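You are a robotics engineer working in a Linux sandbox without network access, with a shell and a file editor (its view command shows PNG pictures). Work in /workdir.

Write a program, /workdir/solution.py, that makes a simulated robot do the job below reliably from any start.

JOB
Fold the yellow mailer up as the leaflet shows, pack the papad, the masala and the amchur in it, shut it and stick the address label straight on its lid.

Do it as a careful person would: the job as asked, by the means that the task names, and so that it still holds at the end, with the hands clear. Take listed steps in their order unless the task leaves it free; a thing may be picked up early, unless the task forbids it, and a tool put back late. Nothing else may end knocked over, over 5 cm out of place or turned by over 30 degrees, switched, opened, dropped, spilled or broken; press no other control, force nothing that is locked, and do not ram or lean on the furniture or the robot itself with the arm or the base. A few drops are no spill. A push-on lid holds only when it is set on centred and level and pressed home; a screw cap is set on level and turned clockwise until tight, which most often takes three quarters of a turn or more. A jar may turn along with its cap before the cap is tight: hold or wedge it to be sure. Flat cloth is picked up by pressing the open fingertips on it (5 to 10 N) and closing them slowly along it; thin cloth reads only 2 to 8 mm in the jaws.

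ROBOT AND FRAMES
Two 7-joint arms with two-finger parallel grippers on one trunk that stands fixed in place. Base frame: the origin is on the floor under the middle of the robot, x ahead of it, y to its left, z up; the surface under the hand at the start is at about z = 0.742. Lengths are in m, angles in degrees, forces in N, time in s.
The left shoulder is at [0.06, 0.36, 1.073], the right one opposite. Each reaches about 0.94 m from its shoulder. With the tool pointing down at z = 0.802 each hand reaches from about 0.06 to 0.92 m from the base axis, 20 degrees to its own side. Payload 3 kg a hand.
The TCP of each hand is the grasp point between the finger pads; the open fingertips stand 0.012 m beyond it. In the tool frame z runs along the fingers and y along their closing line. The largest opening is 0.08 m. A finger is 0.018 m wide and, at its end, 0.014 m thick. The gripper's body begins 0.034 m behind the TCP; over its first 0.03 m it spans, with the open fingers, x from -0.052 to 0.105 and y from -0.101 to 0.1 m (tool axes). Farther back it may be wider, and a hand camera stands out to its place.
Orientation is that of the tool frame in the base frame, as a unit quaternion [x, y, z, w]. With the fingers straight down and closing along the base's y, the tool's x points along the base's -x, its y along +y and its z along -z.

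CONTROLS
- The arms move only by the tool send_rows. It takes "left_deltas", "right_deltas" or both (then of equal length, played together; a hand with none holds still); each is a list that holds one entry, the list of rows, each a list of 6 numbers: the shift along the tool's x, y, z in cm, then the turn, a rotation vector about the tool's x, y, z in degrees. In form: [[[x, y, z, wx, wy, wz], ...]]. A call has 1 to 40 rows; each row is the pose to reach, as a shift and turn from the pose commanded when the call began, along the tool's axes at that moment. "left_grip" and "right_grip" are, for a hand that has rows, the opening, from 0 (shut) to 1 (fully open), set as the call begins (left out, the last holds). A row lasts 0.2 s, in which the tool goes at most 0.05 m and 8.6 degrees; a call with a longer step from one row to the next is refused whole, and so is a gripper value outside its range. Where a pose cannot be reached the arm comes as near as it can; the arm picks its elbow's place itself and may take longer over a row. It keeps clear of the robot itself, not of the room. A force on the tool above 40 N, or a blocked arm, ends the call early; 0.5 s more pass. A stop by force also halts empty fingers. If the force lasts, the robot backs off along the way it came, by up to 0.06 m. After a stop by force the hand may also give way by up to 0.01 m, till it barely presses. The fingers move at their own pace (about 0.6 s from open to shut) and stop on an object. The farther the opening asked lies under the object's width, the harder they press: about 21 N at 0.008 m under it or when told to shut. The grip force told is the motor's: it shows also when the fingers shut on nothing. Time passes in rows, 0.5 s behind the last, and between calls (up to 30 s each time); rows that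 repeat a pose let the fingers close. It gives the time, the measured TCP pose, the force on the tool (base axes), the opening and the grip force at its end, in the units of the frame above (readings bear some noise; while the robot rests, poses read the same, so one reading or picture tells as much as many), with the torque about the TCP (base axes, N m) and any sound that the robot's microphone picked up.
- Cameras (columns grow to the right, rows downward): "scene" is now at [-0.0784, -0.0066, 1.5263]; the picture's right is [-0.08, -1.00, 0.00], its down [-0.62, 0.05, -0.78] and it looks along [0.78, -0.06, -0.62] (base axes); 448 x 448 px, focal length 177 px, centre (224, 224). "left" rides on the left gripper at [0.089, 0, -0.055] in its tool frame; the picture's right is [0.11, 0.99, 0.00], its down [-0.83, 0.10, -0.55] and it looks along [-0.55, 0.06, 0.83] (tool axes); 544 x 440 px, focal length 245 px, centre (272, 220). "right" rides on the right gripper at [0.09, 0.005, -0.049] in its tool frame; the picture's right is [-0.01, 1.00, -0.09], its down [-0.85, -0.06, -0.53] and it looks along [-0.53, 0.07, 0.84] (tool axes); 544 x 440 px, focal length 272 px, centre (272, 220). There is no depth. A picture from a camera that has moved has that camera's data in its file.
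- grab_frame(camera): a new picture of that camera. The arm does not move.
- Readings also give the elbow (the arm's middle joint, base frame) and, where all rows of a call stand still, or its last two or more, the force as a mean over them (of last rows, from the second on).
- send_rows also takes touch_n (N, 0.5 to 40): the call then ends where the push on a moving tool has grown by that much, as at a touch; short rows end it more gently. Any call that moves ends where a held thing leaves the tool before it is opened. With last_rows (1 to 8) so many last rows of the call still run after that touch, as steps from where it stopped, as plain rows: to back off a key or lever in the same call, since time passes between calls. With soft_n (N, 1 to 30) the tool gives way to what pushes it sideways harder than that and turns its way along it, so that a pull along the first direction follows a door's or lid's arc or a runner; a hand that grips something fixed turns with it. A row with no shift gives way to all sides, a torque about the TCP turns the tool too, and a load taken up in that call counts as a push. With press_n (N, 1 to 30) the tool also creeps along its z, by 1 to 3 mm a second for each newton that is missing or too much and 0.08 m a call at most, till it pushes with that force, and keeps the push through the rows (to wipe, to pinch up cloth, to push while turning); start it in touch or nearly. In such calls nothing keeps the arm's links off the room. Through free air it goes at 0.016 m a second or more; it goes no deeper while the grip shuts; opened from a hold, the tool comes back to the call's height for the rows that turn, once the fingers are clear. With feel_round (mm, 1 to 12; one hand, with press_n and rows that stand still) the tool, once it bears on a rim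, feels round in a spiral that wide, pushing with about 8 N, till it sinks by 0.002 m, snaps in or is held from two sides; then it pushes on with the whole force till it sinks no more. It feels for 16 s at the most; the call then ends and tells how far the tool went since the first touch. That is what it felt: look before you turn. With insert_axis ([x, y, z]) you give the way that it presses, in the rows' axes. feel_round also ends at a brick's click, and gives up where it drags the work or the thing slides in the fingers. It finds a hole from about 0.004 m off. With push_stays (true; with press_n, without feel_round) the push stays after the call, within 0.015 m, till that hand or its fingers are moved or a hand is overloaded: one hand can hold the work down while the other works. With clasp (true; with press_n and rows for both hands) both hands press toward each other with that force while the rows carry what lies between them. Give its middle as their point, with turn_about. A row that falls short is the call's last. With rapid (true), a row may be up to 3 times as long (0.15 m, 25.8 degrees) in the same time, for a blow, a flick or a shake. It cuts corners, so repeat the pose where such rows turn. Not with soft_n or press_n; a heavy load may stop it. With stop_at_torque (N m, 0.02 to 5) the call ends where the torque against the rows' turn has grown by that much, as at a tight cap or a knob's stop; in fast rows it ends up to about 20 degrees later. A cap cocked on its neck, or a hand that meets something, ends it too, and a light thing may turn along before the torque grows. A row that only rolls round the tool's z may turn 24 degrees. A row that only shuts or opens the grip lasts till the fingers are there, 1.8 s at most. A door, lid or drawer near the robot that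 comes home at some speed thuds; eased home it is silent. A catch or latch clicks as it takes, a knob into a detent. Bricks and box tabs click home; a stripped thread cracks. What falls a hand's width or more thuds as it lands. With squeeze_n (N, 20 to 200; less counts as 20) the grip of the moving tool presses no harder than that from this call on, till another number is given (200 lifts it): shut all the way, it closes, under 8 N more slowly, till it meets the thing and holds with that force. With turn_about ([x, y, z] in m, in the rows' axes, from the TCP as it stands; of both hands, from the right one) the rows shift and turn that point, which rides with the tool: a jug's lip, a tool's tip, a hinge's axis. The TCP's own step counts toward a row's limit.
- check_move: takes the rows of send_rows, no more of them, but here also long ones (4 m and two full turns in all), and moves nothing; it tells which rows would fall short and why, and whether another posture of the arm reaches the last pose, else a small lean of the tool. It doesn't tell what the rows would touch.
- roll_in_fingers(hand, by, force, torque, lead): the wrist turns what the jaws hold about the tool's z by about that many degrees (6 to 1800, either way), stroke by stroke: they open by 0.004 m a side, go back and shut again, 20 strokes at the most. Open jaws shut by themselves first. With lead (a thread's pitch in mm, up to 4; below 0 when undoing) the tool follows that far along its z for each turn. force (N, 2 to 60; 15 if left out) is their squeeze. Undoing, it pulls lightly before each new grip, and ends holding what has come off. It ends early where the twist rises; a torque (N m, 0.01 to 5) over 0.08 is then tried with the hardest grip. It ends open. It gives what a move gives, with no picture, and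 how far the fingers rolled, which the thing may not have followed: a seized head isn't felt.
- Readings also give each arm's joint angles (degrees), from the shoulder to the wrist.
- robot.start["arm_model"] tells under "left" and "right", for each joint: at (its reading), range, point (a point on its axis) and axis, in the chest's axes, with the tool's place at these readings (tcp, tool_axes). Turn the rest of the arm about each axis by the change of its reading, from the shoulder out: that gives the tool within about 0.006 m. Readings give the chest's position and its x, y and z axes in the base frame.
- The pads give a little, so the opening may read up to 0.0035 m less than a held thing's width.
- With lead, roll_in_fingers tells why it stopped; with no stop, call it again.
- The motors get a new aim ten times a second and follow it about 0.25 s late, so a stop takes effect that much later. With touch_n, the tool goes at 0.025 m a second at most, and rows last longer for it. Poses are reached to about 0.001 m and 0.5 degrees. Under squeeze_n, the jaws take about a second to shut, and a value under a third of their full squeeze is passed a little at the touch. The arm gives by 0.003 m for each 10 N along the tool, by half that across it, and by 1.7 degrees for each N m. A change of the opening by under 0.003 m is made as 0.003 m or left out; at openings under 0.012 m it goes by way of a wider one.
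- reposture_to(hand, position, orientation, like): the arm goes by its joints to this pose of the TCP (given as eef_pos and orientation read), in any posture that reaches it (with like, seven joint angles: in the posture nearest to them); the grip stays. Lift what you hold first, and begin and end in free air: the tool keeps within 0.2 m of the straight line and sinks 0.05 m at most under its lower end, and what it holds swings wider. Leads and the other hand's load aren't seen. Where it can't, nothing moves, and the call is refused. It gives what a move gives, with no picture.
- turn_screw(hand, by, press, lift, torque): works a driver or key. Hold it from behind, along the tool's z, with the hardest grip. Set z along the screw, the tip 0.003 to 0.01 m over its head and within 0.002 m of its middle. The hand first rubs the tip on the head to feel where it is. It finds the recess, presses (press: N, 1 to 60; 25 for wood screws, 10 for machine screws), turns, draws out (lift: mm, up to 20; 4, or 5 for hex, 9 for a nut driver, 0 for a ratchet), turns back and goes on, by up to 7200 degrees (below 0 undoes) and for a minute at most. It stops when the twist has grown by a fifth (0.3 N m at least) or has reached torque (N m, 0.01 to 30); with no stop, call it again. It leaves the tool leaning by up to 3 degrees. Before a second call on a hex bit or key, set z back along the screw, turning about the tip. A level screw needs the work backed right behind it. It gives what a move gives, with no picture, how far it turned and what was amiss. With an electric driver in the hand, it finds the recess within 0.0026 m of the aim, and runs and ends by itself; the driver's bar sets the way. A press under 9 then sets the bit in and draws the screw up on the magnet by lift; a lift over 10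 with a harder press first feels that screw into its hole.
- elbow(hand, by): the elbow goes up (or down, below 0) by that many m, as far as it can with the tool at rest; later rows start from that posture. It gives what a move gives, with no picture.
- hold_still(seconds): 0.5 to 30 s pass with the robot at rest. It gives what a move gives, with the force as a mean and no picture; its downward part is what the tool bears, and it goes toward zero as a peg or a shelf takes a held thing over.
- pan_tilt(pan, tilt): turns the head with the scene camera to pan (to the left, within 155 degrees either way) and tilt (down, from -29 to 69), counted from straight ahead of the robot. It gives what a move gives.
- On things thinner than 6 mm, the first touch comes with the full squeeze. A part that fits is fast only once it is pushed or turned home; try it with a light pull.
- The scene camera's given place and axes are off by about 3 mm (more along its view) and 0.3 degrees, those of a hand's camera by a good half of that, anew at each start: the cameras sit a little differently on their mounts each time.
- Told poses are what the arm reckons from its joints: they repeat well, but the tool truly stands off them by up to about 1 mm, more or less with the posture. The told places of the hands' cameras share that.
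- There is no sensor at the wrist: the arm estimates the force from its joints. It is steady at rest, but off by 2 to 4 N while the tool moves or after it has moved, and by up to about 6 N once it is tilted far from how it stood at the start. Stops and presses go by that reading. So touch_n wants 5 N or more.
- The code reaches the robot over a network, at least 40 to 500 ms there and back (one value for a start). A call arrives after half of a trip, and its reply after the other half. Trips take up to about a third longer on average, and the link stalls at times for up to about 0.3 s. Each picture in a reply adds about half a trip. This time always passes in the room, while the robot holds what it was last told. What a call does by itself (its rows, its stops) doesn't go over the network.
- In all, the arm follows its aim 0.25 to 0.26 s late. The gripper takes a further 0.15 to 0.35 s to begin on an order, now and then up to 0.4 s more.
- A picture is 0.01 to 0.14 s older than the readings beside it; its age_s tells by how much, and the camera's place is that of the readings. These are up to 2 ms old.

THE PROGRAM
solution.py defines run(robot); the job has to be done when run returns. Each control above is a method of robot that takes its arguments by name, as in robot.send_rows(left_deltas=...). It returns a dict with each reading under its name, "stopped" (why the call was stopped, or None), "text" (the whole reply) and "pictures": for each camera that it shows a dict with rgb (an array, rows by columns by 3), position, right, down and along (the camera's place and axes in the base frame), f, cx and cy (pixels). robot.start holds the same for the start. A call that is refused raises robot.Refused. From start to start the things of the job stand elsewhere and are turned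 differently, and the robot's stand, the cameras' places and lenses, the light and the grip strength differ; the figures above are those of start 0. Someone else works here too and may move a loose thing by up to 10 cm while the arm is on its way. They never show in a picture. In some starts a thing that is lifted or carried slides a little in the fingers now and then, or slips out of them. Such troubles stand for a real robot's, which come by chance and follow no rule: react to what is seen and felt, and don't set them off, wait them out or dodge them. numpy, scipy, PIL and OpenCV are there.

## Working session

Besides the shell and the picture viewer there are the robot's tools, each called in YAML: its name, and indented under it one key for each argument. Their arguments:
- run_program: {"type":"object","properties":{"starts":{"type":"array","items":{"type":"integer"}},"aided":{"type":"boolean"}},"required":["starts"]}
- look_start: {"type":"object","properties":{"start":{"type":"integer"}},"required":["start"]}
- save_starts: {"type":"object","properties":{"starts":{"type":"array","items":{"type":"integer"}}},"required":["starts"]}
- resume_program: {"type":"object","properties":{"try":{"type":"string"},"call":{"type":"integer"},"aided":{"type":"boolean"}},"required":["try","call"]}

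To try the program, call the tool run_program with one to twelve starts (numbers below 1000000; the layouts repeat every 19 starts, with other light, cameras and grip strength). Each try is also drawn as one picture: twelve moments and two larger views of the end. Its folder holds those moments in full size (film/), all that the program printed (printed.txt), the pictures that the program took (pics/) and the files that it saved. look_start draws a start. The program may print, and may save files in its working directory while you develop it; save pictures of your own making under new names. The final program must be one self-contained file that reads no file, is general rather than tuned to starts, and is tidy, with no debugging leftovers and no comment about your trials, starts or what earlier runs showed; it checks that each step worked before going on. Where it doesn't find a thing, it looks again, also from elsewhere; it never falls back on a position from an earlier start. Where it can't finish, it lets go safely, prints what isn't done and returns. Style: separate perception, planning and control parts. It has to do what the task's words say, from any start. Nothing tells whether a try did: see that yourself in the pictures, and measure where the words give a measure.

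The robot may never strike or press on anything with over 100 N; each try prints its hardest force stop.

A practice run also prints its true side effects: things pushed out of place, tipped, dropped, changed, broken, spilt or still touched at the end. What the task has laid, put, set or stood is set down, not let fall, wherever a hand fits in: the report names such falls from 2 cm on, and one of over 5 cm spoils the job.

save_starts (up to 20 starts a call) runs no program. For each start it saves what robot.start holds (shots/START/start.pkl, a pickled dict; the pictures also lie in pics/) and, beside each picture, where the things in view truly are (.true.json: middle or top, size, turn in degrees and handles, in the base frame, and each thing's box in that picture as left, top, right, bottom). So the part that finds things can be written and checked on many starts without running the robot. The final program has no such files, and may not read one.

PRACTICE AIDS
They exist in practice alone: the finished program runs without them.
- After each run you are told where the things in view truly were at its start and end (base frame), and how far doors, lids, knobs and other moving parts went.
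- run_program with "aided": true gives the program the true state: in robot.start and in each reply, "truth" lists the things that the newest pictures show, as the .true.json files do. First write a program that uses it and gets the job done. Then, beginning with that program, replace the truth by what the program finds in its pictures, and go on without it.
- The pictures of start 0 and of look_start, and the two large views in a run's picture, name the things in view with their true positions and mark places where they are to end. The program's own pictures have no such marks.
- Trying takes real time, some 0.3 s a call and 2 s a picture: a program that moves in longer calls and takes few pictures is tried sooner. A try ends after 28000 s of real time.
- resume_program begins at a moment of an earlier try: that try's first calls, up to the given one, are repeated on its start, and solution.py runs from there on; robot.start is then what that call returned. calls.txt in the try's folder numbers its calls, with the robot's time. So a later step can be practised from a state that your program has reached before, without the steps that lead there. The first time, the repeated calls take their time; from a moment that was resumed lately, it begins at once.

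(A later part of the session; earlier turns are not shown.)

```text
truly, parts that move: yellow mailer right lid wing turns from 90 (shut) to 0 (open) degrees: 0 at the start, 0 to 154.8 on the way, 91.6 at the end; yellow mailer right back ear turns from 90 (shut) to 0 (open) degrees: 0 at the start, -6 to 136.5 on the way, 89.5 at the end; yellow mailer tuck flap turns from 90 (shut) to 0 (open) degrees: -0 at the start, -0 to 127.3 on the way, 88.1 at the end; yellow mailer lid turns from 90 (shut) to 0 (open) degrees: -0 at the start, -0 to 91.5 on the way, 91.5 at the end; yellow mailer left inner wall turns from 90 (shut) to 0 (open) degrees: -0 at the start, -0 to 131.3 on the way, 100 at the end; yellow mailer left wall top turns from 90 (shut) to 0 (open) degrees: -0 at the start, -0.1 to 80.6 on the way, 79.1 at the end; yellow mailer left outer wall turns from 90 (shut) to 0 (open) degrees: -0 at the start, -0 to 90.6 on the way, 89.6 at the end; yellow mailer left front ear turns from 90 (shut) to 0 (open) degrees: -0 at the start, -9.5 to 139.6 on the way, 89.5 at the end
The mailer is folded, packed, shut and labelled.

start 126: the program ran to its end; ended at 929 s after 412 calls; force stops 0; side effects: none; picture: runs/097_start126/film.png
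truly, at the start (base frame, m): yellow mailer middle [0.499, 0.002, 0.74], turned -89.0 degrees; papad middle [0.478, 0.264, 0.748], turned 58.0 degrees; yellow mailer inside top [0.503, 0.002, 0.742], turned -89.0 degrees; masala middle [0.614, 0.383, 0.749], turned -118.0 degrees; amchur middle [0.48, 0.421, 0.749], turned 93.0 degrees; address label middle [0.695, -0.302, 0.814], turned -103.0 degrees; yellow mailer right back ear middle [0.579, -0.11, 0.74], turned to 0.0 degrees (shut 90.0, open 0.0); yellow mailer right lid wing middle [0.657, -0.097, 0.74], turned to 0.0 degrees (shut 90.0, open 0.0); yellow mailer right outer wall middle [0.503, -0.12, 0.74], turned to -0.0 degrees (shut 90.0, open 0.0); yellow mailer right wall top middle [0.503, -0.15, 0.74], turned to -0.0 degrees (shut 90.0, open 0.0); yellow mailer back wall middle [0.578, 0.004, 0.74], turned to -0.0 degrees (shut 90.0, open 0.0); yellow mailer lid middle [0.654, 0.006, 0.74], turned to -0.0 degrees (shut 90.0, open 0.0); yellow mailer right inner wall middle [0.504, -0.179, 0.74], turned to 0.0 degrees (shut 90.0, open 0.0); yellow mailer left inner wall middle [0.495, 0.184, 0.74], turned to -0.0 degrees (shut 90.0, open 0.0); yellow mailer tuck flap middle [0.727, 0.008, 0.74], turned to -0.0 degrees (shut 90.0, open 0.0); yellow mailer left wall top middle [0.495, 0.154, 0.74], turned to -0.0 degrees (shut 90.0, open 0.0)
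truly, at the end (base frame, m): yellow mailer middle [0.48, -0.03, 0.74], turned -79.0 degrees; papad middle [0.49, -0.069, 0.751], turned -169.0 degrees; yellow mailer inside top [0.484, -0.029, 0.742], turned -79.0 degrees; masala middle [0.512, 0.295, 0.749], turned -143.0 degrees; amchur middle [0.48, 0.421, 0.749], turned 93.0 degrees; address label middle [0.695, -0.302, 0.814], turned -103.0 degrees; yellow mailer left lid wing middle [0.511, 0.081, 0.844], turned to 3.4 degrees (shut 90.0, open 0.0); yellow mailer right lid wing middle [0.552, -0.121, 0.844], turned to 0.0 degrees (shut 90.0, open 0.0); yellow mailer tuck flap middle [0.533, -0.019, 0.917], turned to -0.0 degrees (shut 90.0, open 0.0); yellow mailer left wall top middle [0.462, 0.06, 0.794], turned to 85.2 degrees (shut 90.0, open 0.0); yellow mailer right wall top middle [0.498, -0.12, 0.794], turned to 93.4 degrees (shut 90.0, open 0.0); yellow mailer lid middle [0.532, -0.02, 0.844], turned to -0.4 degrees (shut 90.0, open 0.0); yellow mailer left outer wall middle [0.461, 0.063, 0.767], turned to 89.5 degrees (shut 90.0, open 0.0); yellow mailer left inner wall middle [0.463, 0.056, 0.769], turned to 94.0 degrees (shut 90.0, open 0.0); yellow mailer right front ear middle [0.469, -0.126, 0.766], turned to 89.4 degrees (shut 90.0, open 0.0); yellow mailer right outer wall middle [0.498, -0.123, 0.767], turned to 89.5 degrees (shut 90.0, open 0.0)
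truly, parts that move: yellow mailer right back ear turns from 90 (shut) to 0 (open) degrees: 0 at the start, -7.3 to 135.3 on the way, 89.4 at the end; yellow mailer right lid wing turns from 90 (shut) to 0 (open) degrees: 0 at the start, 0 to 0 on the way, 0 at the end; yellow mailer right outer wall turns from 90 (shut) to 0 (open) degrees: -0 at the start, -1.2 to 90.5 on the way, 89.5 at the end; yellow mailer right wall top turns from 90 (shut) to 0 (open) degrees: -0 at the start, -0.3 to 95 on the way, 93.4 at the end; yellow mailer back wall turns from 90 (shut) to 0 (open) degrees: -0 at the start, -0 to 89.2 on the way, 89.2 at the end; yellow mailer lid turns from 90 (shut) to 0 (open) degrees: -0 at the start, -0.4 to 13.2 on the way, -0.4 at the end; yellow mailer right inner wall turns from 90 (shut) to 0 (open) degrees: 0 at the start, 0 to 111.6 on the way, 85.8 at the end; yellow mailer left inner wall turns from 90 (shut) to 0 (open) degrees: -0 at the start, -0 to 127.4 on the way, 94 at the end
While trying to pack the masala: stopped in row 5 (left hand): the held thing left the tool; the commanded pose is now the measured one
While trying to pack the masala: stopped in row 12 (left hand): the held thing left the tool; the commanded pose is now the measured one
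While trying to pack the masala: stopped in row 5 (left hand): the held thing left the tool; the commanded pose is now the measured one
Not done: pack the masala; pack the amchur; fold in the right wing; fold in the left wing; fold the flap; shut the lid; turn the box for labelling; take the label; lay the label on the lid; press the label on straight

start 127: the program ran to its end; ended at 1329 s after 600 calls; force stops 0; side effects: none; picture: runs/097_start127/film.png
truly, at the start (base frame, m): yellow mailer middle [0.721, -0.014, 0.733], turned 64.0 degrees; papad middle [0.802, 0.336, 0.741], turned 59.0 degrees; yellow mailer inside top [0.717, -0.012, 0.735], turned 64.0 degrees; masala middle [0.71, 0.343, 0.742], turned -147.0 degrees; amchur middle [0.718, 0.25, 0.742], turned -22.0 degrees; address label middle [0.636, -0.282, 0.807], turned -111.0 degrees; label feeder middle [0.678, -0.299, 0.769], turned -111.0 degrees; yellow mailer right lid wing middle [0.618, 0.14, 0.733], turned to 0.0 degrees (shut 90.0, open 0.0); yellow mailer left inner wall middle [0.646, -0.17, 0.733], turned to 0.0 degrees (shut 90.0, open 0.0); yellow mailer tuck flap middle [0.511, 0.087, 0.733], turned to -0.0 degrees (shut 90.0, open 0.0); yellow mailer left wall top middle [0.659, -0.143, 0.733], turned to -0.0 degrees (shut 90.0, open 0.0); yellow mailer left outer wall middle [0.672, -0.116, 0.733], turned to -0.0 degrees (shut 90.0, open 0.0); yellow mailer left front ear middle [0.746, -0.142, 0.733], turned to -0.0 degrees (shut 90.0, open 0.0); yellow mailer left back ear middle [0.605, -0.074, 0.733], turned to 0.0 degrees (shut 90.0, open 0.0); yellow mailer lid middle [0.578, 0.055, 0.733], turned to -0.0 degrees (shut 90.0, open 0.0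); yellow mailer right back ear middle [0.695, 0.115, 0.733], turned to 0.0 degrees (shut 90.0, open 0.0)
truly, at the end (base frame, m): address label middle [0.715, 0.078, 0.787], turned -78.0 degrees; yellow mailer right wall top middle [0.728, 0.018, 0.789], turned to 81.0 degrees (shut 90.0, open 0.0); yellow mailer left wall top middle [0.694, 0.18, 0.788], turned to 83.1 degrees (shut 90.0, open 0.0); yellow mailer right lid wing middle [0.727, 0.026, 0.766], turned to 89.5 degrees (shut 90.0, open 0.0); yellow mailer right outer wall middle [0.728, 0.015, 0.761], turned to 89.6 degrees (shut 90.0, open 0.0); yellow mailer left lid wing middle [0.697, 0.172, 0.766], turned to 89.7 degrees (shut 90.0, open 0.0); yellow mailer left outer wall middle [0.694, 0.183, 0.761], turned to 89.5 degrees (shut 90.0, open 0.0); yellow mailer right inner wall middle [0.727, 0.022, 0.762], turned to 98.1 degrees (shut 90.0, open 0.0); yellow mailer left inner wall middle [0.695, 0.176, 0.762], turned to 96.1 degrees (shut 90.0, open 0.0); yellow mailer lid middle [0.712, 0.099, 0.786], turned to 91.5 degrees (shut 90.0, open 0.0); yellow mailer front wall middle [0.659, 0.088, 0.76], turned to 89.4 degrees (shut 90.0, open 0.0); yellow mailer tuck flap middle [0.662, 0.089, 0.76], turned to 88.0 degrees (shut 90.0, open 0.0); yellow mailer back wall middle [0.762, 0.109, 0.761], turned to 91.0 degrees (shut 90.0, open 0.0); label feeder middle [0.678, -0.299, 0.769], turned -111.0 degrees; mailer leaflet middle [1.093, -0.07, 0.864], turned -95.0 degrees
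truly, parts that move: yellow mailer right lid wing turns from 90 (shut) to 0 (open) degrees: 0 at the start, 0 to 150.6 on the way, 89.5 at the end; yellow mailer left inner wall turns from 90 (shut) to 0 (open) degrees: 0 at the start, 0 to 126.9 on the way, 96.1 at the end; yellow mailer tuck flap turns from 90 (shut) to 0 (open) degrees: -0 at the start, -0 to 126.6 on the way, 88 at the end; yellow mailer left wall top turns from 90 (shut) to 0 (open) degrees: -0 at the start, -0.1 to 83.3 on the way, 83.1 at the end; yellow mailer left outer wall turns from 90 (shut) to 0 (open) degrees: -0 at the start, -0 to 90.6 on the way, 89.5 at the end; yellow mailer left front ear turns from 90 (shut) to 0 (open) degrees: -0 at the start, -12.7 to 140 on the way, 89.4 at the end; yellow mailer left back ear turns from 90 (shut) to 0 (open) degrees: 0 at the start, -6.7 to 137.4 on the way, 89.5 at the end; yellow mailer lid turns from 90 (shut) to 0 (open) degrees: -0 at the start, -1.2 to 91.5 on the way, 91.5 at the end
The mailer is folded, packed, shut and labelled.

start 128: the program ran to its end; ended at 1071 s after 516 calls; force stops 0; side effects: none; picture: runs/097_start128/film.png
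truly, at the start (base frame, m): yellow mailer middle [0.519, 0.13, 0.75], turned -119.0 degrees; papad middle [0.534, 0.441, 0.757], turned -22.0 degrees; yellow mailer inside top [0.522, 0.128, 0.752], turned -119.0 degrees; masala middle [0.685, 0.382, 0.759], turned 148.0 degrees; amchur middle [0.445, 0.396, 0.758], turned -7.0 degrees; address label middle [0.748, -0.248, 0.824], turned -48.0 degrees; yellow mailer right inner wall middle [0.428, -0.033, 0.75], turned to -0.0 degrees (shut 90.0, open 0.0); yellow mailer right wall top middle [0.444, -0.004, 0.75], turned to -0.0 degrees (shut 90.0, open 0.0); yellow mailer right outer wall middle [0.46, 0.025, 0.75], turned to -0.0 degrees (shut 90.0, open 0.0); yellow mailer right front ear middle [0.394, 0.074, 0.75], turned to -0.0 degrees (shut 90.0, open 0.0); yellow mailer left front ear middle [0.501, 0.266, 0.75], turned to -0.0 degrees (shut 90.0, open 0.0); yellow mailer right back ear middle [0.536, -0.006, 0.75], turned to 0.0 degrees (shut 90.0, open 0.0); yellow mailer front wall middle [0.446, 0.171, 0.75], turned to 0.0 degrees (shut 90.0, open 0.0); yellow mailer left wall top middle [0.594, 0.265, 0.75], turned to -0.0 degrees (shut 90.0, open 0.0); yellow mailer left outer wall middle [0.578, 0.236, 0.75], turned to -0.0 degrees (shut 90.0, open 0.0); yellow mailer left inner wall middle [0.61, 0.293, 0.75], turned to -0.0 degrees (shut 90.0, open 0.0)
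truly, at the end (base frame, m): address label middle [0.528, -0.057, 0.81], turned -79.0 degrees; yellow mailer left wall top middle [0.507, 0.051, 0.811], turned to 78.0 degrees (shut 90.0, open 0.0); yellow mailer right wall top middle [0.54, -0.121, 0.81], turned to 94.3 degrees (shut 90.0, open 0.0); yellow mailer left lid wing middle [0.51, 0.042, 0.786], turned to 92.5 degrees (shut 90.0, open 0.0); yellow mailer left outer wall middle [0.506, 0.054, 0.781], turned to 89.7 degrees (shut 90.0, open 0.0); yellow mailer left inner wall middle [0.507, 0.047, 0.783], turned to 101.2 degrees (shut 90.0, open 0.0); yellow mailer right lid wing middle [0.54, -0.111, 0.786], turned to 92.4 degrees (shut 90.0, open 0.0); yellow mailer right outer wall middle [0.541, -0.124, 0.781], turned to 89.6 degrees (shut 90.0, open 0.0); yellow mailer right inner wall middle [0.54, -0.117, 0.781], turned to 85.0 degrees (shut 90.0, open 0.0); yellow mailer lid middle [0.524, -0.035, 0.808], turned to 91.5 degrees (shut 90.0, open 0.0); yellow mailer front wall middle [0.471, -0.045, 0.78], turned to 89.4 degrees (shut 90.0, open 0.0); yellow mailer tuck flap middle [0.474, -0.045, 0.779], turned to 88.1 degrees (shut 90.0, open 0.0); yellow mailer back wall middle [0.575, -0.025, 0.781], turned to 91.1 degrees (shut 90.0, open 0.0); label feeder middle [0.782, -0.218, 0.786], turned -48.0 degrees
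truly, parts that move: yellow mailer right inner wall turns from 90 (shut) to 0 (open) degrees: -0 at the start, -0 to 110.2 on the way, 85 at the end; yellow mailer right wall top turns from 90 (shut) to 0 (open) degrees: -0 at the start, -0.2 to 94.9 on the way, 94.3 at the end; yellow mailer right outer wall turns from 90 (shut) to 0 (open) degrees: -0 at the start, -1.2 to 90.4 on the way, 89.6 at the end; yellow mailer right front ear turns from 90 (shut) to 0 (open) degrees: -0 at the start, -12.4 to 140.7 on the way, 89.5 at the end; yellow mailer left front ear turns from 90 (shut) to 0 (open) degrees: -0 at the start, -12.4 to 137.9 on the way, 89.5 at the end; yellow mailer right back ear turns from 90 (shut) to 0 (open) degrees: 0 at the start, -6.8 to 136.2 on the way, 89.5 at the end; yellow mailer front wall turns from 90 (shut) to 0 (open) degrees: 0 at the start, 0 to 140.8 on the way, 89.4 at the end; yellow mailer left wall top turns from 90 (shut) to 0 (open) degrees: -0 at the start, -0.1 to 80.1 on the way, 78 at the end
The mailer is folded, packed, shut and labelled.

start 129: the program ran to its end; ended at 1152 s after 604 calls; force stops 0; side effects: none; picture: runs/097_start129/film.png
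truly, at the start (base frame, m): yellow mailer middle [0.492, -0.24, 0.749], turned 34.0 degrees; papad middle [0.432, 0.181, 0.757], turned 159.0 degrees; yellow mailer inside top [0.489, -0.236, 0.751], turned 34.0 degrees; masala middle [0.62, 0.138, 0.757], turned -125.0 degrees; amchur middle [0.61, 0.037, 0.758], turned -157.0 degrees; address label middle [0.507, -0.499, 0.823], turned -143.0 degrees; yellow mailer left front ear middle [0.443, -0.369, 0.749], turned to -0.0 degrees (shut 90.0, open 0.0); yellow mailer front wall middle [0.537, -0.306, 0.749], turned to 0.0 degrees (shut 90.0, open 0.0); yellow mailer left outer wall middle [0.393, -0.307, 0.749], turned to -0.0 degrees (shut 90.0, open 0.0); yellow mailer left wall top middle [0.369, -0.324, 0.749], turned to -0.0 degrees (shut 90.0, open 0.0); label feeder middle [0.534, -0.535, 0.785], turned -143.0 degrees; yellow mailer left inner wall middle [0.345, -0.34, 0.749], turned to 0.0 degrees (shut 90.0, open 0.0); yellow mailer right front ear middle [0.629, -0.241, 0.749], turned to -0.0 degrees (shut 90.0, open 0.0); yellow mailer tuck flap middle [0.36, -0.047, 0.749], turned to -0.0 degrees (shut 90.0, open 0.0); yellow mailer left back ear middle [0.354, -0.239, 0.749], turned to 0.0 degrees (shut 90.0, open 0.0); yellow mailer back wall middle [0.446, -0.174, 0.749], turned to -0.0 degrees (shut 90.0, open 0.0)
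truly, at the end (base frame, m): address label middle [0.457, -0.043, 0.801], turned -78.0 degrees; yellow mailer left wall top middle [0.432, 0.067, 0.802], turned to 82.4 degrees (shut 90.0, open 0.0); yellow mailer right wall top middle [0.472, -0.109, 0.802], turned to 93.5 degrees (shut 90.0, open 0.0); yellow mailer left lid wing middle [0.435, 0.059, 0.781], turned to 89.7 degrees (shut 90.0, open 0.0); yellow mailer left outer wall middle [0.432, 0.07, 0.776], turned to 89.5 degrees (shut 90.0, open 0.0); yellow mailer left inner wall middle [0.433, 0.063, 0.777], turned to 96.7 degrees (shut 90.0, open 0.0); yellow mailer right lid wing middle [0.471, -0.1, 0.781], turned to 89.8 degrees (shut 90.0, open 0.0); yellow mailer right outer wall middle [0.472, -0.112, 0.776], turned to 89.5 degrees (shut 90.0, open 0.0); yellow mailer right inner wall middle [0.471, -0.105, 0.776], turned to 85.7 degrees (shut 90.0, open 0.0); yellow mailer lid middle [0.453, -0.021, 0.799], turned to 91.5 degrees (shut 90.0, open 0.0); yellow mailer front wall middle [0.399, -0.033, 0.775], turned to 89.4 degrees (shut 90.0, open 0.0); yellow mailer tuck flap middle [0.402, -0.032, 0.774], turned to 88.0 degrees (shut 90.0, open 0.0); yellow mailer back wall middle [0.504, -0.009, 0.776], turned to 91.0 degrees (shut 90.0, open 0.0); mailer leaflet middle [0.792, -0.247, 0.881], turned -99.0 degrees; label feeder middle [0.534, -0.535, 0.785], turned -143.0 degrees
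truly, parts that move: yellow mailer left front ear turns from 90 (shut) to 0 (open) degrees: -0 at the start, -13.1 to 138.1 on the way, 89.5 at the end; yellow mailer front wall turns from 90 (shut) to 0 (open) degrees: 0 at the start, 0 to 140.9 on the way, 89.4 at the end; yellow mailer left outer wall turns from 90 (shut) to 0 (open) degrees: -0 at the start, -0 to 90.6 on the way, 89.5 at the end; yellow mailer left wall top turns from 90 (shut) to 0 (open) degrees: -0 at the start, -0.1 to 82.5 on the way, 82.4 at the end; yellow mailer left inner wall turns from 90 (shut) to 0 (open) degrees: 0 at the start, 0 to 129 on the way, 96.7 at the end; yellow mailer right front ear turns from 90 (shut) to 0 (open) degrees: -0 at the start, -13.1 to 138.7 on the way, 89.5 at the end; yellow mailer tuck flap turns from 90 (shut) to 0 (open) degrees: -0 at the start, -0 to 126.2 on the way, 88 at the end; yellow mailer left back ear turns from 90 (shut) to 0 (open) degrees: 0 at the start, -6.8 to 135.6 on the way, 89.5 at the end
While trying to take the label: it found no way there; nothing moved
The mailer is folded, packed, shut and labelled.

start 130: the program ran to its end; ended at 1022 s after 570 calls; force stops 0; side effects: none; picture: runs/097_start130/film.png
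truly, at the start (base frame, m): yellow mailer middle [0.62, 0.015, 0.743], turned -120.0 degrees; papad middle [0.605, 0.407, 0.75], turned 152.0 degrees; yellow mailer inside top [0.624, 0.012, 0.745], turned -120.0 degrees; masala middle [0.72, 0.282, 0.751], turned 67.0 degrees; amchur middle [0.557, 0.223, 0.752], turned 109.0 degrees; address label middle [0.732, -0.323, 0.817], turned -100.0 degrees; yellow mailer right wall top middle [0.548, -0.109, 0.743], turned to -0.0 degrees (shut 90.0, open 0.0); yellow mailer right inner wall middle [0.532, -0.136, 0.743], turned to -0.0 degrees (shut 90.0, open 0.0); yellow mailer right outer wall middle [0.564, -0.081, 0.743], turned to -0.0 degrees (shut 90.0, open 0.0); yellow mailer right back ear middle [0.641, -0.116, 0.743], turned to 0.0 degrees (shut 90.0, open 0.0); yellow mailer right lid wing middle [0.72, -0.15, 0.743], turned to 0.0 degrees (shut 90.0, open 0.0); yellow mailer right front ear middle [0.496, -0.032, 0.743], turned to -0.0 degrees (shut 90.0, open 0.0); yellow mailer left front ear middle [0.6, 0.146, 0.743], turned to -0.0 degrees (shut 90.0, open 0.0); yellow mailer back wall middle [0.694, -0.028, 0.743], turned to -0.0 degrees (shut 90.0, open 0.0); yellow mailer lid middle [0.766, -0.07, 0.743], turned to -0.0 degrees (shut 90.0, open 0.0); yellow mailer front wall middle [0.547, 0.057, 0.743], turned to 0.0 degrees (shut 90.0, open 0.0)
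truly, at the end (base frame, m): address label middle [0.601, 0.05, 0.801], turned -81.0 degrees; yellow mailer right wall top middle [0.611, -0.007, 0.801], turned to 93.6 degrees (shut 90.0, open 0.0); yellow mailer left wall top middle [0.585, 0.148, 0.801], turned to 88.1 degrees (shut 90.0, open 0.0); yellow mailer right lid wing middle [0.61, 0.002, 0.778], turned to 92.3 degrees (shut 90.0, open 0.0); yellow mailer right outer wall middle [0.611, -0.01, 0.772], turned to 89.5 degrees (shut 90.0, open 0.0); yellow mailer left lid wing middle [0.588, 0.14, 0.778], turned to 90.1 degrees (shut 90.0, open 0.0); yellow mailer left outer wall middle [0.584, 0.152, 0.772], turned to 89.5 degrees (shut 90.0, open 0.0); yellow mailer right inner wall middle [0.61, -0.003, 0.772], turned to 85.7 degrees (shut 90.0, open 0.0); yellow mailer left inner wall middle [0.586, 0.145, 0.773], turned to 91.2 degrees (shut 90.0, open 0.0); yellow mailer lid middle [0.598, 0.071, 0.799], turned to 91.5 degrees (shut 90.0, open 0.0); yellow mailer front wall middle [0.542, 0.061, 0.772], turned to 89.4 degrees (shut 90.0, open 0.0); yellow mailer tuck flap middle [0.545, 0.062, 0.771], turned to 88.0 degrees (shut 90.0, open 0.0); yellow mailer back wall middle [0.653, 0.08, 0.772], turned to 90.9 degrees (shut 90.0, open 0.0); label feeder middle [0.776, -0.33, 0.779], turned -100.0 degrees; mailer leaflet middle [0.993, -0.057, 0.874], turned -90.0 degrees
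truly, parts that move: yellow mailer right wall top turns from 90 (shut) to 0 (open) degrees: -0 at the start, -0.1 to 99 on the way, 93.6 at the end; yellow mailer right inner wall turns from 90 (shut) to 0 (open) degrees: -0 at the start, -0 to 111.3 on the way, 85.7 at the end; yellow mailer right outer wall turns from 90 (shut) to 0 (open) degrees: -0 at the start, -0.8 to 90.4 on the way, 89.5 at the end; yellow mailer right back ear turns from 90 (shut) to 0 (open) degrees: 0 at the start, -6.1 to 135.9 on the way, 89.5 at the end; yellow mailer right lid wing turns from 90 (shut) to 0 (open) degrees: 0 at the start, 0 to 155.5 on the way, 92.3 at the end; yellow mailer right front ear turns from 90 (shut) to 0 (open) degrees: -0 at the start, -10.3 to 142.3 on the way, 89.5 at the end; yellow mailer left front ear turns from 90 (shut) to 0 (open) degrees: -0 at the start, -10.3 to 139.3 on the way, 89.5 at the end; yellow mailer back wall turns from 90 (shut) to 0 (open) degrees: -0 at the start, -0 to 91.3 on the way, 90.9 at the end
While trying to pack the amchur: stopped in row 9 (left hand): the held thing left the tool; the commanded pose is now the measured one
The mailer is folded, packed, shut and labelled.

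start 131: the program ran to its end; ended at 895 s after 450 calls; force stops 0; side effects: none; picture: runs/097_start131/film.png
truly, at the start (base frame, m): yellow mailer middle [0.421, -0.297, 0.748], turned -85.0 degrees; papad middle [0.637, -0.011, 0.756], turned -112.0 degrees; yellow mailer inside top [0.426, -0.297, 0.749], turned -85.0 degrees; masala middle [0.548, -0.099, 0.757], turned 20.0 degrees; amchur middle [0.563, 0.06, 0.757], turned -123.0 degrees; address label middle [0.411, -0.587, 0.822], turned -130.0 degrees; yellow mailer left inner wall middle [0.405, -0.114, 0.748], turned to -0.0 degrees (shut 90.0, open 0.0); yellow mailer right front ear middle [0.349, -0.416, 0.748], turned to -0.0 degrees (shut 90.0, open 0.0); yellow mailer right outer wall middle [0.432, -0.417, 0.748], turned to -0.0 degrees (shut 90.0, open 0.0); yellow mailer right wall top middle [0.435, -0.449, 0.748], turned to -0.0 degrees (shut 90.0, open 0.0); yellow mailer left wall top middle [0.408, -0.145, 0.748], turned to -0.0 degrees (shut 90.0, open 0.0); yellow mailer right inner wall middle [0.437, -0.48, 0.748], turned to -0.0 degrees (shut 90.0, open 0.0); yellow mailer left back ear middle [0.494, -0.178, 0.748], turned to 0.0 degrees (shut 90.0, open 0.0); yellow mailer front wall middle [0.338, -0.305, 0.748], turned to 0.0 degrees (shut 90.0, open 0.0); yellow mailer left outer wall middle [0.411, -0.177, 0.748], turned to -0.0 degrees (shut 90.0, open 0.0); yellow mailer right back ear middle [0.513, -0.402, 0.748], turned to 0.0 degrees (shut 90.0, open 0.0)
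truly, at the end (base frame, m): yellow mailer middle [0.473, -0.021, 0.748], turned -83.0 degrees; papad middle [0.481, -0.072, 0.759], turned 7.0 degrees; yellow mailer inside top [0.478, -0.021, 0.749], turned -83.0 degrees; masala middle [0.471, 0.011, 0.76], turned 7.0 degrees; amchur middle [0.751, -0.116, 0.757], turned -30.0 degrees; address label middle [0.411, -0.587, 0.822], turned -130.0 degrees; yellow mailer left lid wing middle [0.515, 0.086, 0.859], turned to -1.3 degrees (shut 90.0, open 0.0); yellow mailer right lid wing middle [0.538, -0.115, 0.859], turned to 0.0 degrees (shut 90.0, open 0.0); yellow mailer tuck flap middle [0.523, -0.015, 0.938], turned to -0.0 degrees (shut 90.0, open 0.0); yellow mailer left wall top middle [0.462, 0.067, 0.806], turned to 82.3 degrees (shut 90.0, open 0.0); yellow mailer right wall top middle [0.484, -0.109, 0.806], turned to 85.5 degrees (shut 90.0, open 0.0); yellow mailer lid middle [0.526, -0.015, 0.859], turned to 3.3 degrees (shut 90.0, open 0.0); yellow mailer left outer wall middle [0.462, 0.07, 0.777], turned to 89.6 degrees (shut 90.0, open 0.0); yellow mailer right outer wall middle [0.484, -0.112, 0.777], turned to 89.5 degrees (shut 90.0, open 0.0); yellow mailer left inner wall middle [0.463, 0.063, 0.778], turned to 96.9 degrees (shut 90.0, open 0.0); yellow mailer right inner wall middle [0.483, -0.105, 0.778], turned to 93.8 degrees (shut 90.0, open 0.0)
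truly, parts that move: yellow mailer left inner wall turns from 90 (shut) to 0 (open) degrees: -0 at the start, -0 to 131.8 on the way, 96.9 at the end; yellow mailer right front ear turns from 90 (shut) to 0 (open) degrees: -0 at the start, -12.5 to 137.5 on the way, 89.5 at the end; yellow mailer right outer wall turns from 90 (shut) to 0 (open) degrees: -0 at the start, -0.3 to 90.5 on the way, 89.5 at the end; yellow mailer right wall top turns from 90 (shut) to 0 (open) degrees: -0 at the start, -0.2 to 85.9 on the way, 85.5 at the end; yellow mailer left wall top turns from 90 (shut) to 0 (open) degrees: -0 at the start, -0.2 to 82.4 on the way, 82.3 at the end; yellow mailer right inner wall turns from 90 (shut) to 0 (open) degrees: -0 at the start, -0 to 134.8 on the way, 93.8 at the end; yellow mailer left back ear turns from 90 (shut) to 0 (open) degrees: 0 at the start, -6.8 to 138.1 on the way, 89.5 at the end; yellow mailer front wall turns from 90 (shut) to 0 (open) degrees: 0 at the start, 0 to 140.7 on the way, 90.2 at the end
While trying to pack the amchur: the amchur is no longer there
While trying to pack the amchur: the amchur is no longer there
While trying to pack the amchur: the amchur is no longer there
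Not done: pack the amchur; fold in the right wing; fold in the left wing; fold the flap; shut the lid; turn the box for labelling; take the label; lay the label on the lid; press the label on straight

start 132: the program ran to its end; ended at 1085 s after 558 calls; force stops 0; side effects: none; picture: runs/097_start132/film.png
truly, at the start (base frame, m): yellow mailer middle [0.598, -0.146, 0.749], turned -167.0 degrees; papad middle [0.704, 0.206, 0.756], turned -25.0 degrees; yellow mailer inside top [0.599, -0.15, 0.751], turned -167.0 degrees; masala middle [0.504, 0.01, 0.757], turned 159.0 degrees; amchur middle [0.587, 0.18, 0.758], turned 114.0 degrees; address label middle [0.419, -0.544, 0.823], turned -79.0 degrees; yellow mailer right back ear middle [0.517, -0.245, 0.749], turned to 0.0 degrees (shut 90.0, open 0.0); yellow mailer right lid wing middle [0.546, -0.32, 0.749], turned to 0.0 degrees (shut 90.0, open 0.0); yellow mailer right inner wall middle [0.434, -0.184, 0.749], turned to -0.0 degrees (shut 90.0, open 0.0); yellow mailer right wall top middle [0.462, -0.177, 0.749], turned to -0.0 degrees (shut 90.0, open 0.0); yellow mailer right outer wall middle [0.492, -0.17, 0.749], turned to -0.0 degrees (shut 90.0, open 0.0); label feeder middle [0.464, -0.536, 0.785], turned -79.0 degrees; yellow mailer back wall middle [0.616, -0.223, 0.749], turned to -0.0 degrees (shut 90.0, open 0.0); yellow mailer lid middle [0.634, -0.3, 0.749], turned to -0.0 degrees (shut 90.0, open 0.0); yellow mailer right front ear middle [0.481, -0.092, 0.749], turned to -0.0 degrees (shut 90.0, open 0.0); yellow mailer tuck flap middle [0.651, -0.372, 0.749], turned to -0.0 degrees (shut 90.0, open 0.0)
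truly, at the end (base frame, m): address label middle [0.563, -0.05, 0.802], turned -74.0 degrees; yellow mailer left wall top middle [0.533, 0.047, 0.803], turned to 83.9 degrees (shut 90.0, open 0.0); yellow mailer right wall top middle [0.579, -0.104, 0.802], turned to 94.5 degrees (shut 90.0, open 0.0); yellow mailer left outer wall middle [0.532, 0.05, 0.776], turned to 89.5 degrees (shut 90.0, open 0.0); yellow mailer left lid wing middle [0.536, 0.039, 0.781], turned to 91.1 degrees (shut 90.0, open 0.0); yellow mailer right lid wing middle [0.577, -0.096, 0.781], turned to 91.2 degrees (shut 90.0, open 0.0); yellow mailer right outer wall middle [0.58, -0.107, 0.776], turned to 89.5 degrees (shut 90.0, open 0.0); yellow mailer left inner wall middle [0.534, 0.043, 0.777], turned to 95.2 degrees (shut 90.0, open 0.0); yellow mailer right inner wall middle [0.577, -0.101, 0.776], turned to 84.7 degrees (shut 90.0, open 0.0); yellow mailer lid middle [0.556, -0.028, 0.8], turned to 91.5 degrees (shut 90.0, open 0.0); yellow mailer front wall middle [0.504, -0.044, 0.776], turned to 89.4 degrees (shut 90.0, open 0.0); yellow mailer tuck flap middle [0.507, -0.043, 0.775], turned to 88.0 degrees (shut 90.0, open 0.0); yellow mailer back wall middle [0.606, -0.013, 0.776], turned to 91.1 degrees (shut 90.0, open 0.0); mailer leaflet middle [0.902, -0.264, 0.88], turned -106.0 degrees; label feeder middle [0.464, -0.536, 0.785], turned -79.0 degrees
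truly, parts that move: yellow mailer right back ear turns from 90 (shut) to 0 (open) degrees: 0 at the start, -6.7 to 137.1 on the way, 89.4 at the end; yellow mailer right lid wing turns from 90 (shut) to 0 (open) degrees: 0 at the start, 0 to 154.7 on the way, 91.2 at the end; yellow mailer right inner wall turns from 90 (shut) to 0 (open) degrees: -0 at the start, -0 to 109.4 on the way, 84.7 at the end; yellow mailer right wall top turns from 90 (shut) to 0 (open) degrees: -0 at the start, -0.2 to 98.3 on the way, 94.5 at the end; yellow mailer right outer wall turns from 90 (shut) to 0 (open) degrees: -0 at the start, -0.8 to 90.5 on the way, 89.5 at the end; yellow mailer back wall turns from 90 (shut) to 0 (open) degrees: -0 at the start, -0 to 91.4 on the way, 91.1 at the end; yellow mailer lid turns from 90 (shut) to 0 (open) degrees: -0 at the start, -0 to 91.5 on the way, 91.5 at the end; yellow mailer right front ear turns from 90 (shut) to 0 (open) degrees: -0 at the start, -10.8 to 140.4 on the way, 89.4 at the end
The mailer is folded, packed, shut and labelled.

start 133: the program ran to its end; ended at 1216 s after 575 calls; force stops 0; side effects: none; picture: runs/097_start133/film.png
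truly, at the start (base frame, m): yellow mailer middle [0.52, -0.26, 0.744], turned -100.0 degrees; papad middle [0.598, 0.066, 0.751], turned 90.0 degrees; yellow mailer inside top [0.524, -0.261, 0.745], turned -100.0 degrees; masala middle [0.574, 0.168, 0.752], turned -62.0 degrees; amchur middle [0.802, -0.16, 0.753], turned -111.0 degrees; address label middle [0.692, -0.547, 0.818], turned -119.0 degrees; yellow mailer right wall top middle [0.491, -0.419, 0.744], turned to -0.0 degrees (shut 90.0, open 0.0); yellow mailer right inner wall middle [0.485, -0.452, 0.744], turned to -0.0 degrees (shut 90.0, open 0.0); yellow mailer right outer wall middle [0.497, -0.384, 0.744], turned to -0.0 degrees (shut 90.0, open 0.0); yellow mailer right back ear middle [0.58, -0.388, 0.744], turned to 0.0 degrees (shut 90.0, open 0.0); yellow mailer right front ear middle [0.418, -0.358, 0.744], turned to -0.0 degrees (shut 90.0, open 0.0); yellow mailer right lid wing middle [0.665, -0.395, 0.744], turned to 0.0 degrees (shut 90.0, open 0.0); yellow mailer back wall middle [0.603, -0.276, 0.744], turned to -0.0 degrees (shut 90.0, open 0.0); yellow mailer front wall middle [0.438, -0.245, 0.744], turned to -0.0 degrees (shut 90.0, open 0.0); yellow mailer lid middle [0.683, -0.291, 0.744], turned to -0.0 degrees (shut 90.0, open 0.0); label feeder middle [0.732, -0.569, 0.78], turned -119.0 degrees
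truly, at the end (base frame, m): address label middle [0.606, -0.132, 0.807], turned -77.0 degrees; yellow mailer right wall top middle [0.619, -0.198, 0.807], turned to 90.0 degrees (shut 90.0, open 0.0); yellow mailer left wall top middle [0.576, -0.021, 0.807], turned to 81.8 degrees (shut 90.0, open 0.0); yellow mailer right lid wing middle [0.618, -0.189, 0.781], turned to 92.0 degrees (shut 90.0, open 0.0); yellow mailer right outer wall middle [0.62, -0.201, 0.776], turned to 89.6 degrees (shut 90.0, open 0.0); yellow mailer right inner wall middle [0.618, -0.195, 0.776], turned to 89.3 degrees (shut 90.0, open 0.0); yellow mailer left lid wing middle [0.579, -0.029, 0.781], turned to 91.4 degrees (shut 90.0, open 0.0); yellow mailer left outer wall middle [0.575, -0.017, 0.776], turned to 89.6 degrees (shut 90.0, open 0.0); yellow mailer left inner wall middle [0.577, -0.024, 0.777], turned to 97.4 degrees (shut 90.0, open 0.0); yellow mailer lid middle [0.598, -0.109, 0.804], turned to 91.5 degrees (shut 90.0, open 0.0); yellow mailer front wall middle [0.546, -0.122, 0.775], turned to 89.3 degrees (shut 90.0, open 0.0); yellow mailer tuck flap middle [0.549, -0.121, 0.774], turned to 88.1 degrees (shut 90.0, open 0.0); yellow mailer back wall middle [0.648, -0.097, 0.776], turned to 91.1 degrees (shut 90.0, open 0.0); mailer leaflet middle [0.966, -0.34, 0.875], turned -99.0 degrees; label feeder middle [0.732, -0.569, 0.78], turned -119.0 degrees
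truly, parts that move: yellow mailer right wall top turns from 90 (shut) to 0 (open) degrees: -0 at the start, -0.2 to 90.5 on the way, 90 at the end; yellow mailer right inner wall turns from 90 (shut) to 0 (open) degrees: -0 at the start, -0 to 126.9 on the way, 89.3 at the end; yellow mailer right outer wall turns from 90 (shut) to 0 (open) degrees: -0 at the start, -1.6 to 90.5 on the way, 89.6 at the end; yellow mailer right back ear turns from 90 (shut) to 0 (open) degrees: 0 at the start, -6.7 to 136.8 on the way, 89.5 at the end; yellow mailer right front ear turns from 90 (shut) to 0 (open) degrees: -0 at the start, -13.3 to 139.7 on the way, 89.5 at the end; yellow mailer right lid wing turns from 90 (shut) to 0 (open) degrees: 0 at the start, 0 to 155.4 on the way, 92 at the end; yellow mailer back wall turns from 90 (shut) to 0 (open) degrees: -0 at the start, -0 to 91.2 on the way, 91.1 at the end; yellow mailer front wall turns from 90 (shut) to 0 (open) degrees: -0 at the start, -0 to 141.3 on the way, 89.3 at the end
The mailer is folded, packed, shut and labelled.

start 134: the program ran to its end; ended at 1141 s after 564 calls; force stops 0; side effects: none; picture: runs/097_start134/film.png
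truly, at the start (base frame, m): yellow mailer middle [0.55, -0.05, 0.743], turned -104.0 degrees; papad middle [0.538, 0.202, 0.75], turned 65.0 degrees; yellow mailer inside top [0.554, -0.051, 0.744], turned -104.0 degrees; masala middle [0.59, 0.313, 0.751], turned -50.0 degrees; amchur middle [0.701, 0.272, 0.751], turned 118.0 degrees; address label middle [0.724, -0.361, 0.817], turned -104.0 degrees; label feeder middle [0.768, -0.372, 0.779], turned -104.0 degrees; yellow mailer right back ear middle [0.606, -0.176, 0.743], turned to 0.0 degrees (shut 90.0, open 0.0); yellow mailer right lid wing middle [0.692, -0.189, 0.743], turned to 0.0 degrees (shut 90.0, open 0.0); yellow mailer right inner wall middle [0.504, -0.234, 0.743], turned to -0.0 degrees (shut 90.0, open 0.0); yellow mailer right wall top middle [0.512, -0.201, 0.743], turned to -0.0 degrees (shut 90.0, open 0.0); yellow mailer right outer wall middle [0.521, -0.167, 0.743], turned to -0.0 degrees (shut 90.0, open 0.0); yellow mailer left inner wall middle [0.597, 0.133, 0.743], turned to -0.0 degrees (shut 90.0, open 0.0); yellow mailer left wall top middle [0.588, 0.1, 0.743], turned to -0.0 degrees (shut 90.0, open 0.0); yellow mailer left front ear middle [0.495, 0.075, 0.743], turned to -0.0 degrees (shut 90.0, open 0.0); yellow mailer left outer wall middle [0.58, 0.066, 0.743], turned to -0.0 degrees (shut 90.0, open 0.0)
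truly, at the end (base frame, m): address label middle [0.546, 0.001, 0.805], turned -73.0 degrees; yellow mailer right wall top middle [0.566, -0.059, 0.806], turned to 94.7 degrees (shut 90.0, open 0.0); yellow mailer left wall top middle [0.515, 0.103, 0.806], turned to 84.0 degrees (shut 90.0, open 0.0); yellow mailer right lid wing middle [0.564, -0.05, 0.78], turned to 92.7 degrees (shut 90.0, open 0.0); yellow mailer right outer wall middle [0.567, -0.062, 0.775], turned to 89.6 degrees (shut 90.0, open 0.0); yellow mailer left lid wing middle [0.518, 0.094, 0.78], turned to 91.7 degrees (shut 90.0, open 0.0); yellow mailer left outer wall middle [0.514, 0.106, 0.775], turned to 89.6 degrees (shut 90.0, open 0.0); yellow mailer left inner wall middle [0.516, 0.099, 0.776], turned to 95.3 degrees (shut 90.0, open 0.0); yellow mailer right inner wall middle [0.565, -0.056, 0.775], turned to 84.7 degrees (shut 90.0, open 0.0); yellow mailer lid middle [0.541, 0.022, 0.804], turned to 91.5 degrees (shut 90.0, open 0.0); yellow mailer front wall middle [0.488, 0.005, 0.774], turned to 89.4 degrees (shut 90.0, open 0.0); yellow mailer tuck flap middle [0.491, 0.006, 0.773], turned to 88.1 degrees (shut 90.0, open 0.0); yellow mailer back wall middle [0.592, 0.038, 0.775], turned to 91.0 degrees (shut 90.0, open 0.0); label feeder middle [0.768, -0.372, 0.779], turned -104.0 degrees
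truly, parts that move: yellow mailer right back ear turns from 90 (shut) to 0 (open) degrees: 0 at the start, -6.3 to 135.4 on the way, 89.5 at the end; yellow mailer right lid wing turns from 90 (shut) to 0 (open) degrees: 0 at the start, 0 to 156.8 on the way, 92.7 at the end; yellow mailer right inner wall turns from 90 (shut) to 0 (open) degrees: -0 at the start, -0 to 112 on the way, 84.7 at the end; yellow mailer right wall top turns from 90 (shut) to 0 (open) degrees: -0 at the start, -0.2 to 98.8 on the way, 94.7 at the end; yellow mailer right outer wall turns from 90 (shut) to 0 (open) degrees: -0 at the start, -1 to 90.4 on the way, 89.6 at the end; yellow mailer left inner wall turns from 90 (shut) to 0 (open) degrees: -0 at the start, -0 to 130.9 on the way, 95.3 at the end; yellow mailer left wall top turns from 90 (shut) to 0 (open) degrees: -0 at the start, -0.1 to 84.2 on the way, 84 at the end; yellow mailer left front ear turns from 90 (shut) to 0 (open) degrees: -0 at the start, -11.8 to 139.3 on the way, 89.5 at the end
The mailer is folded, packed, shut and labelled.
```

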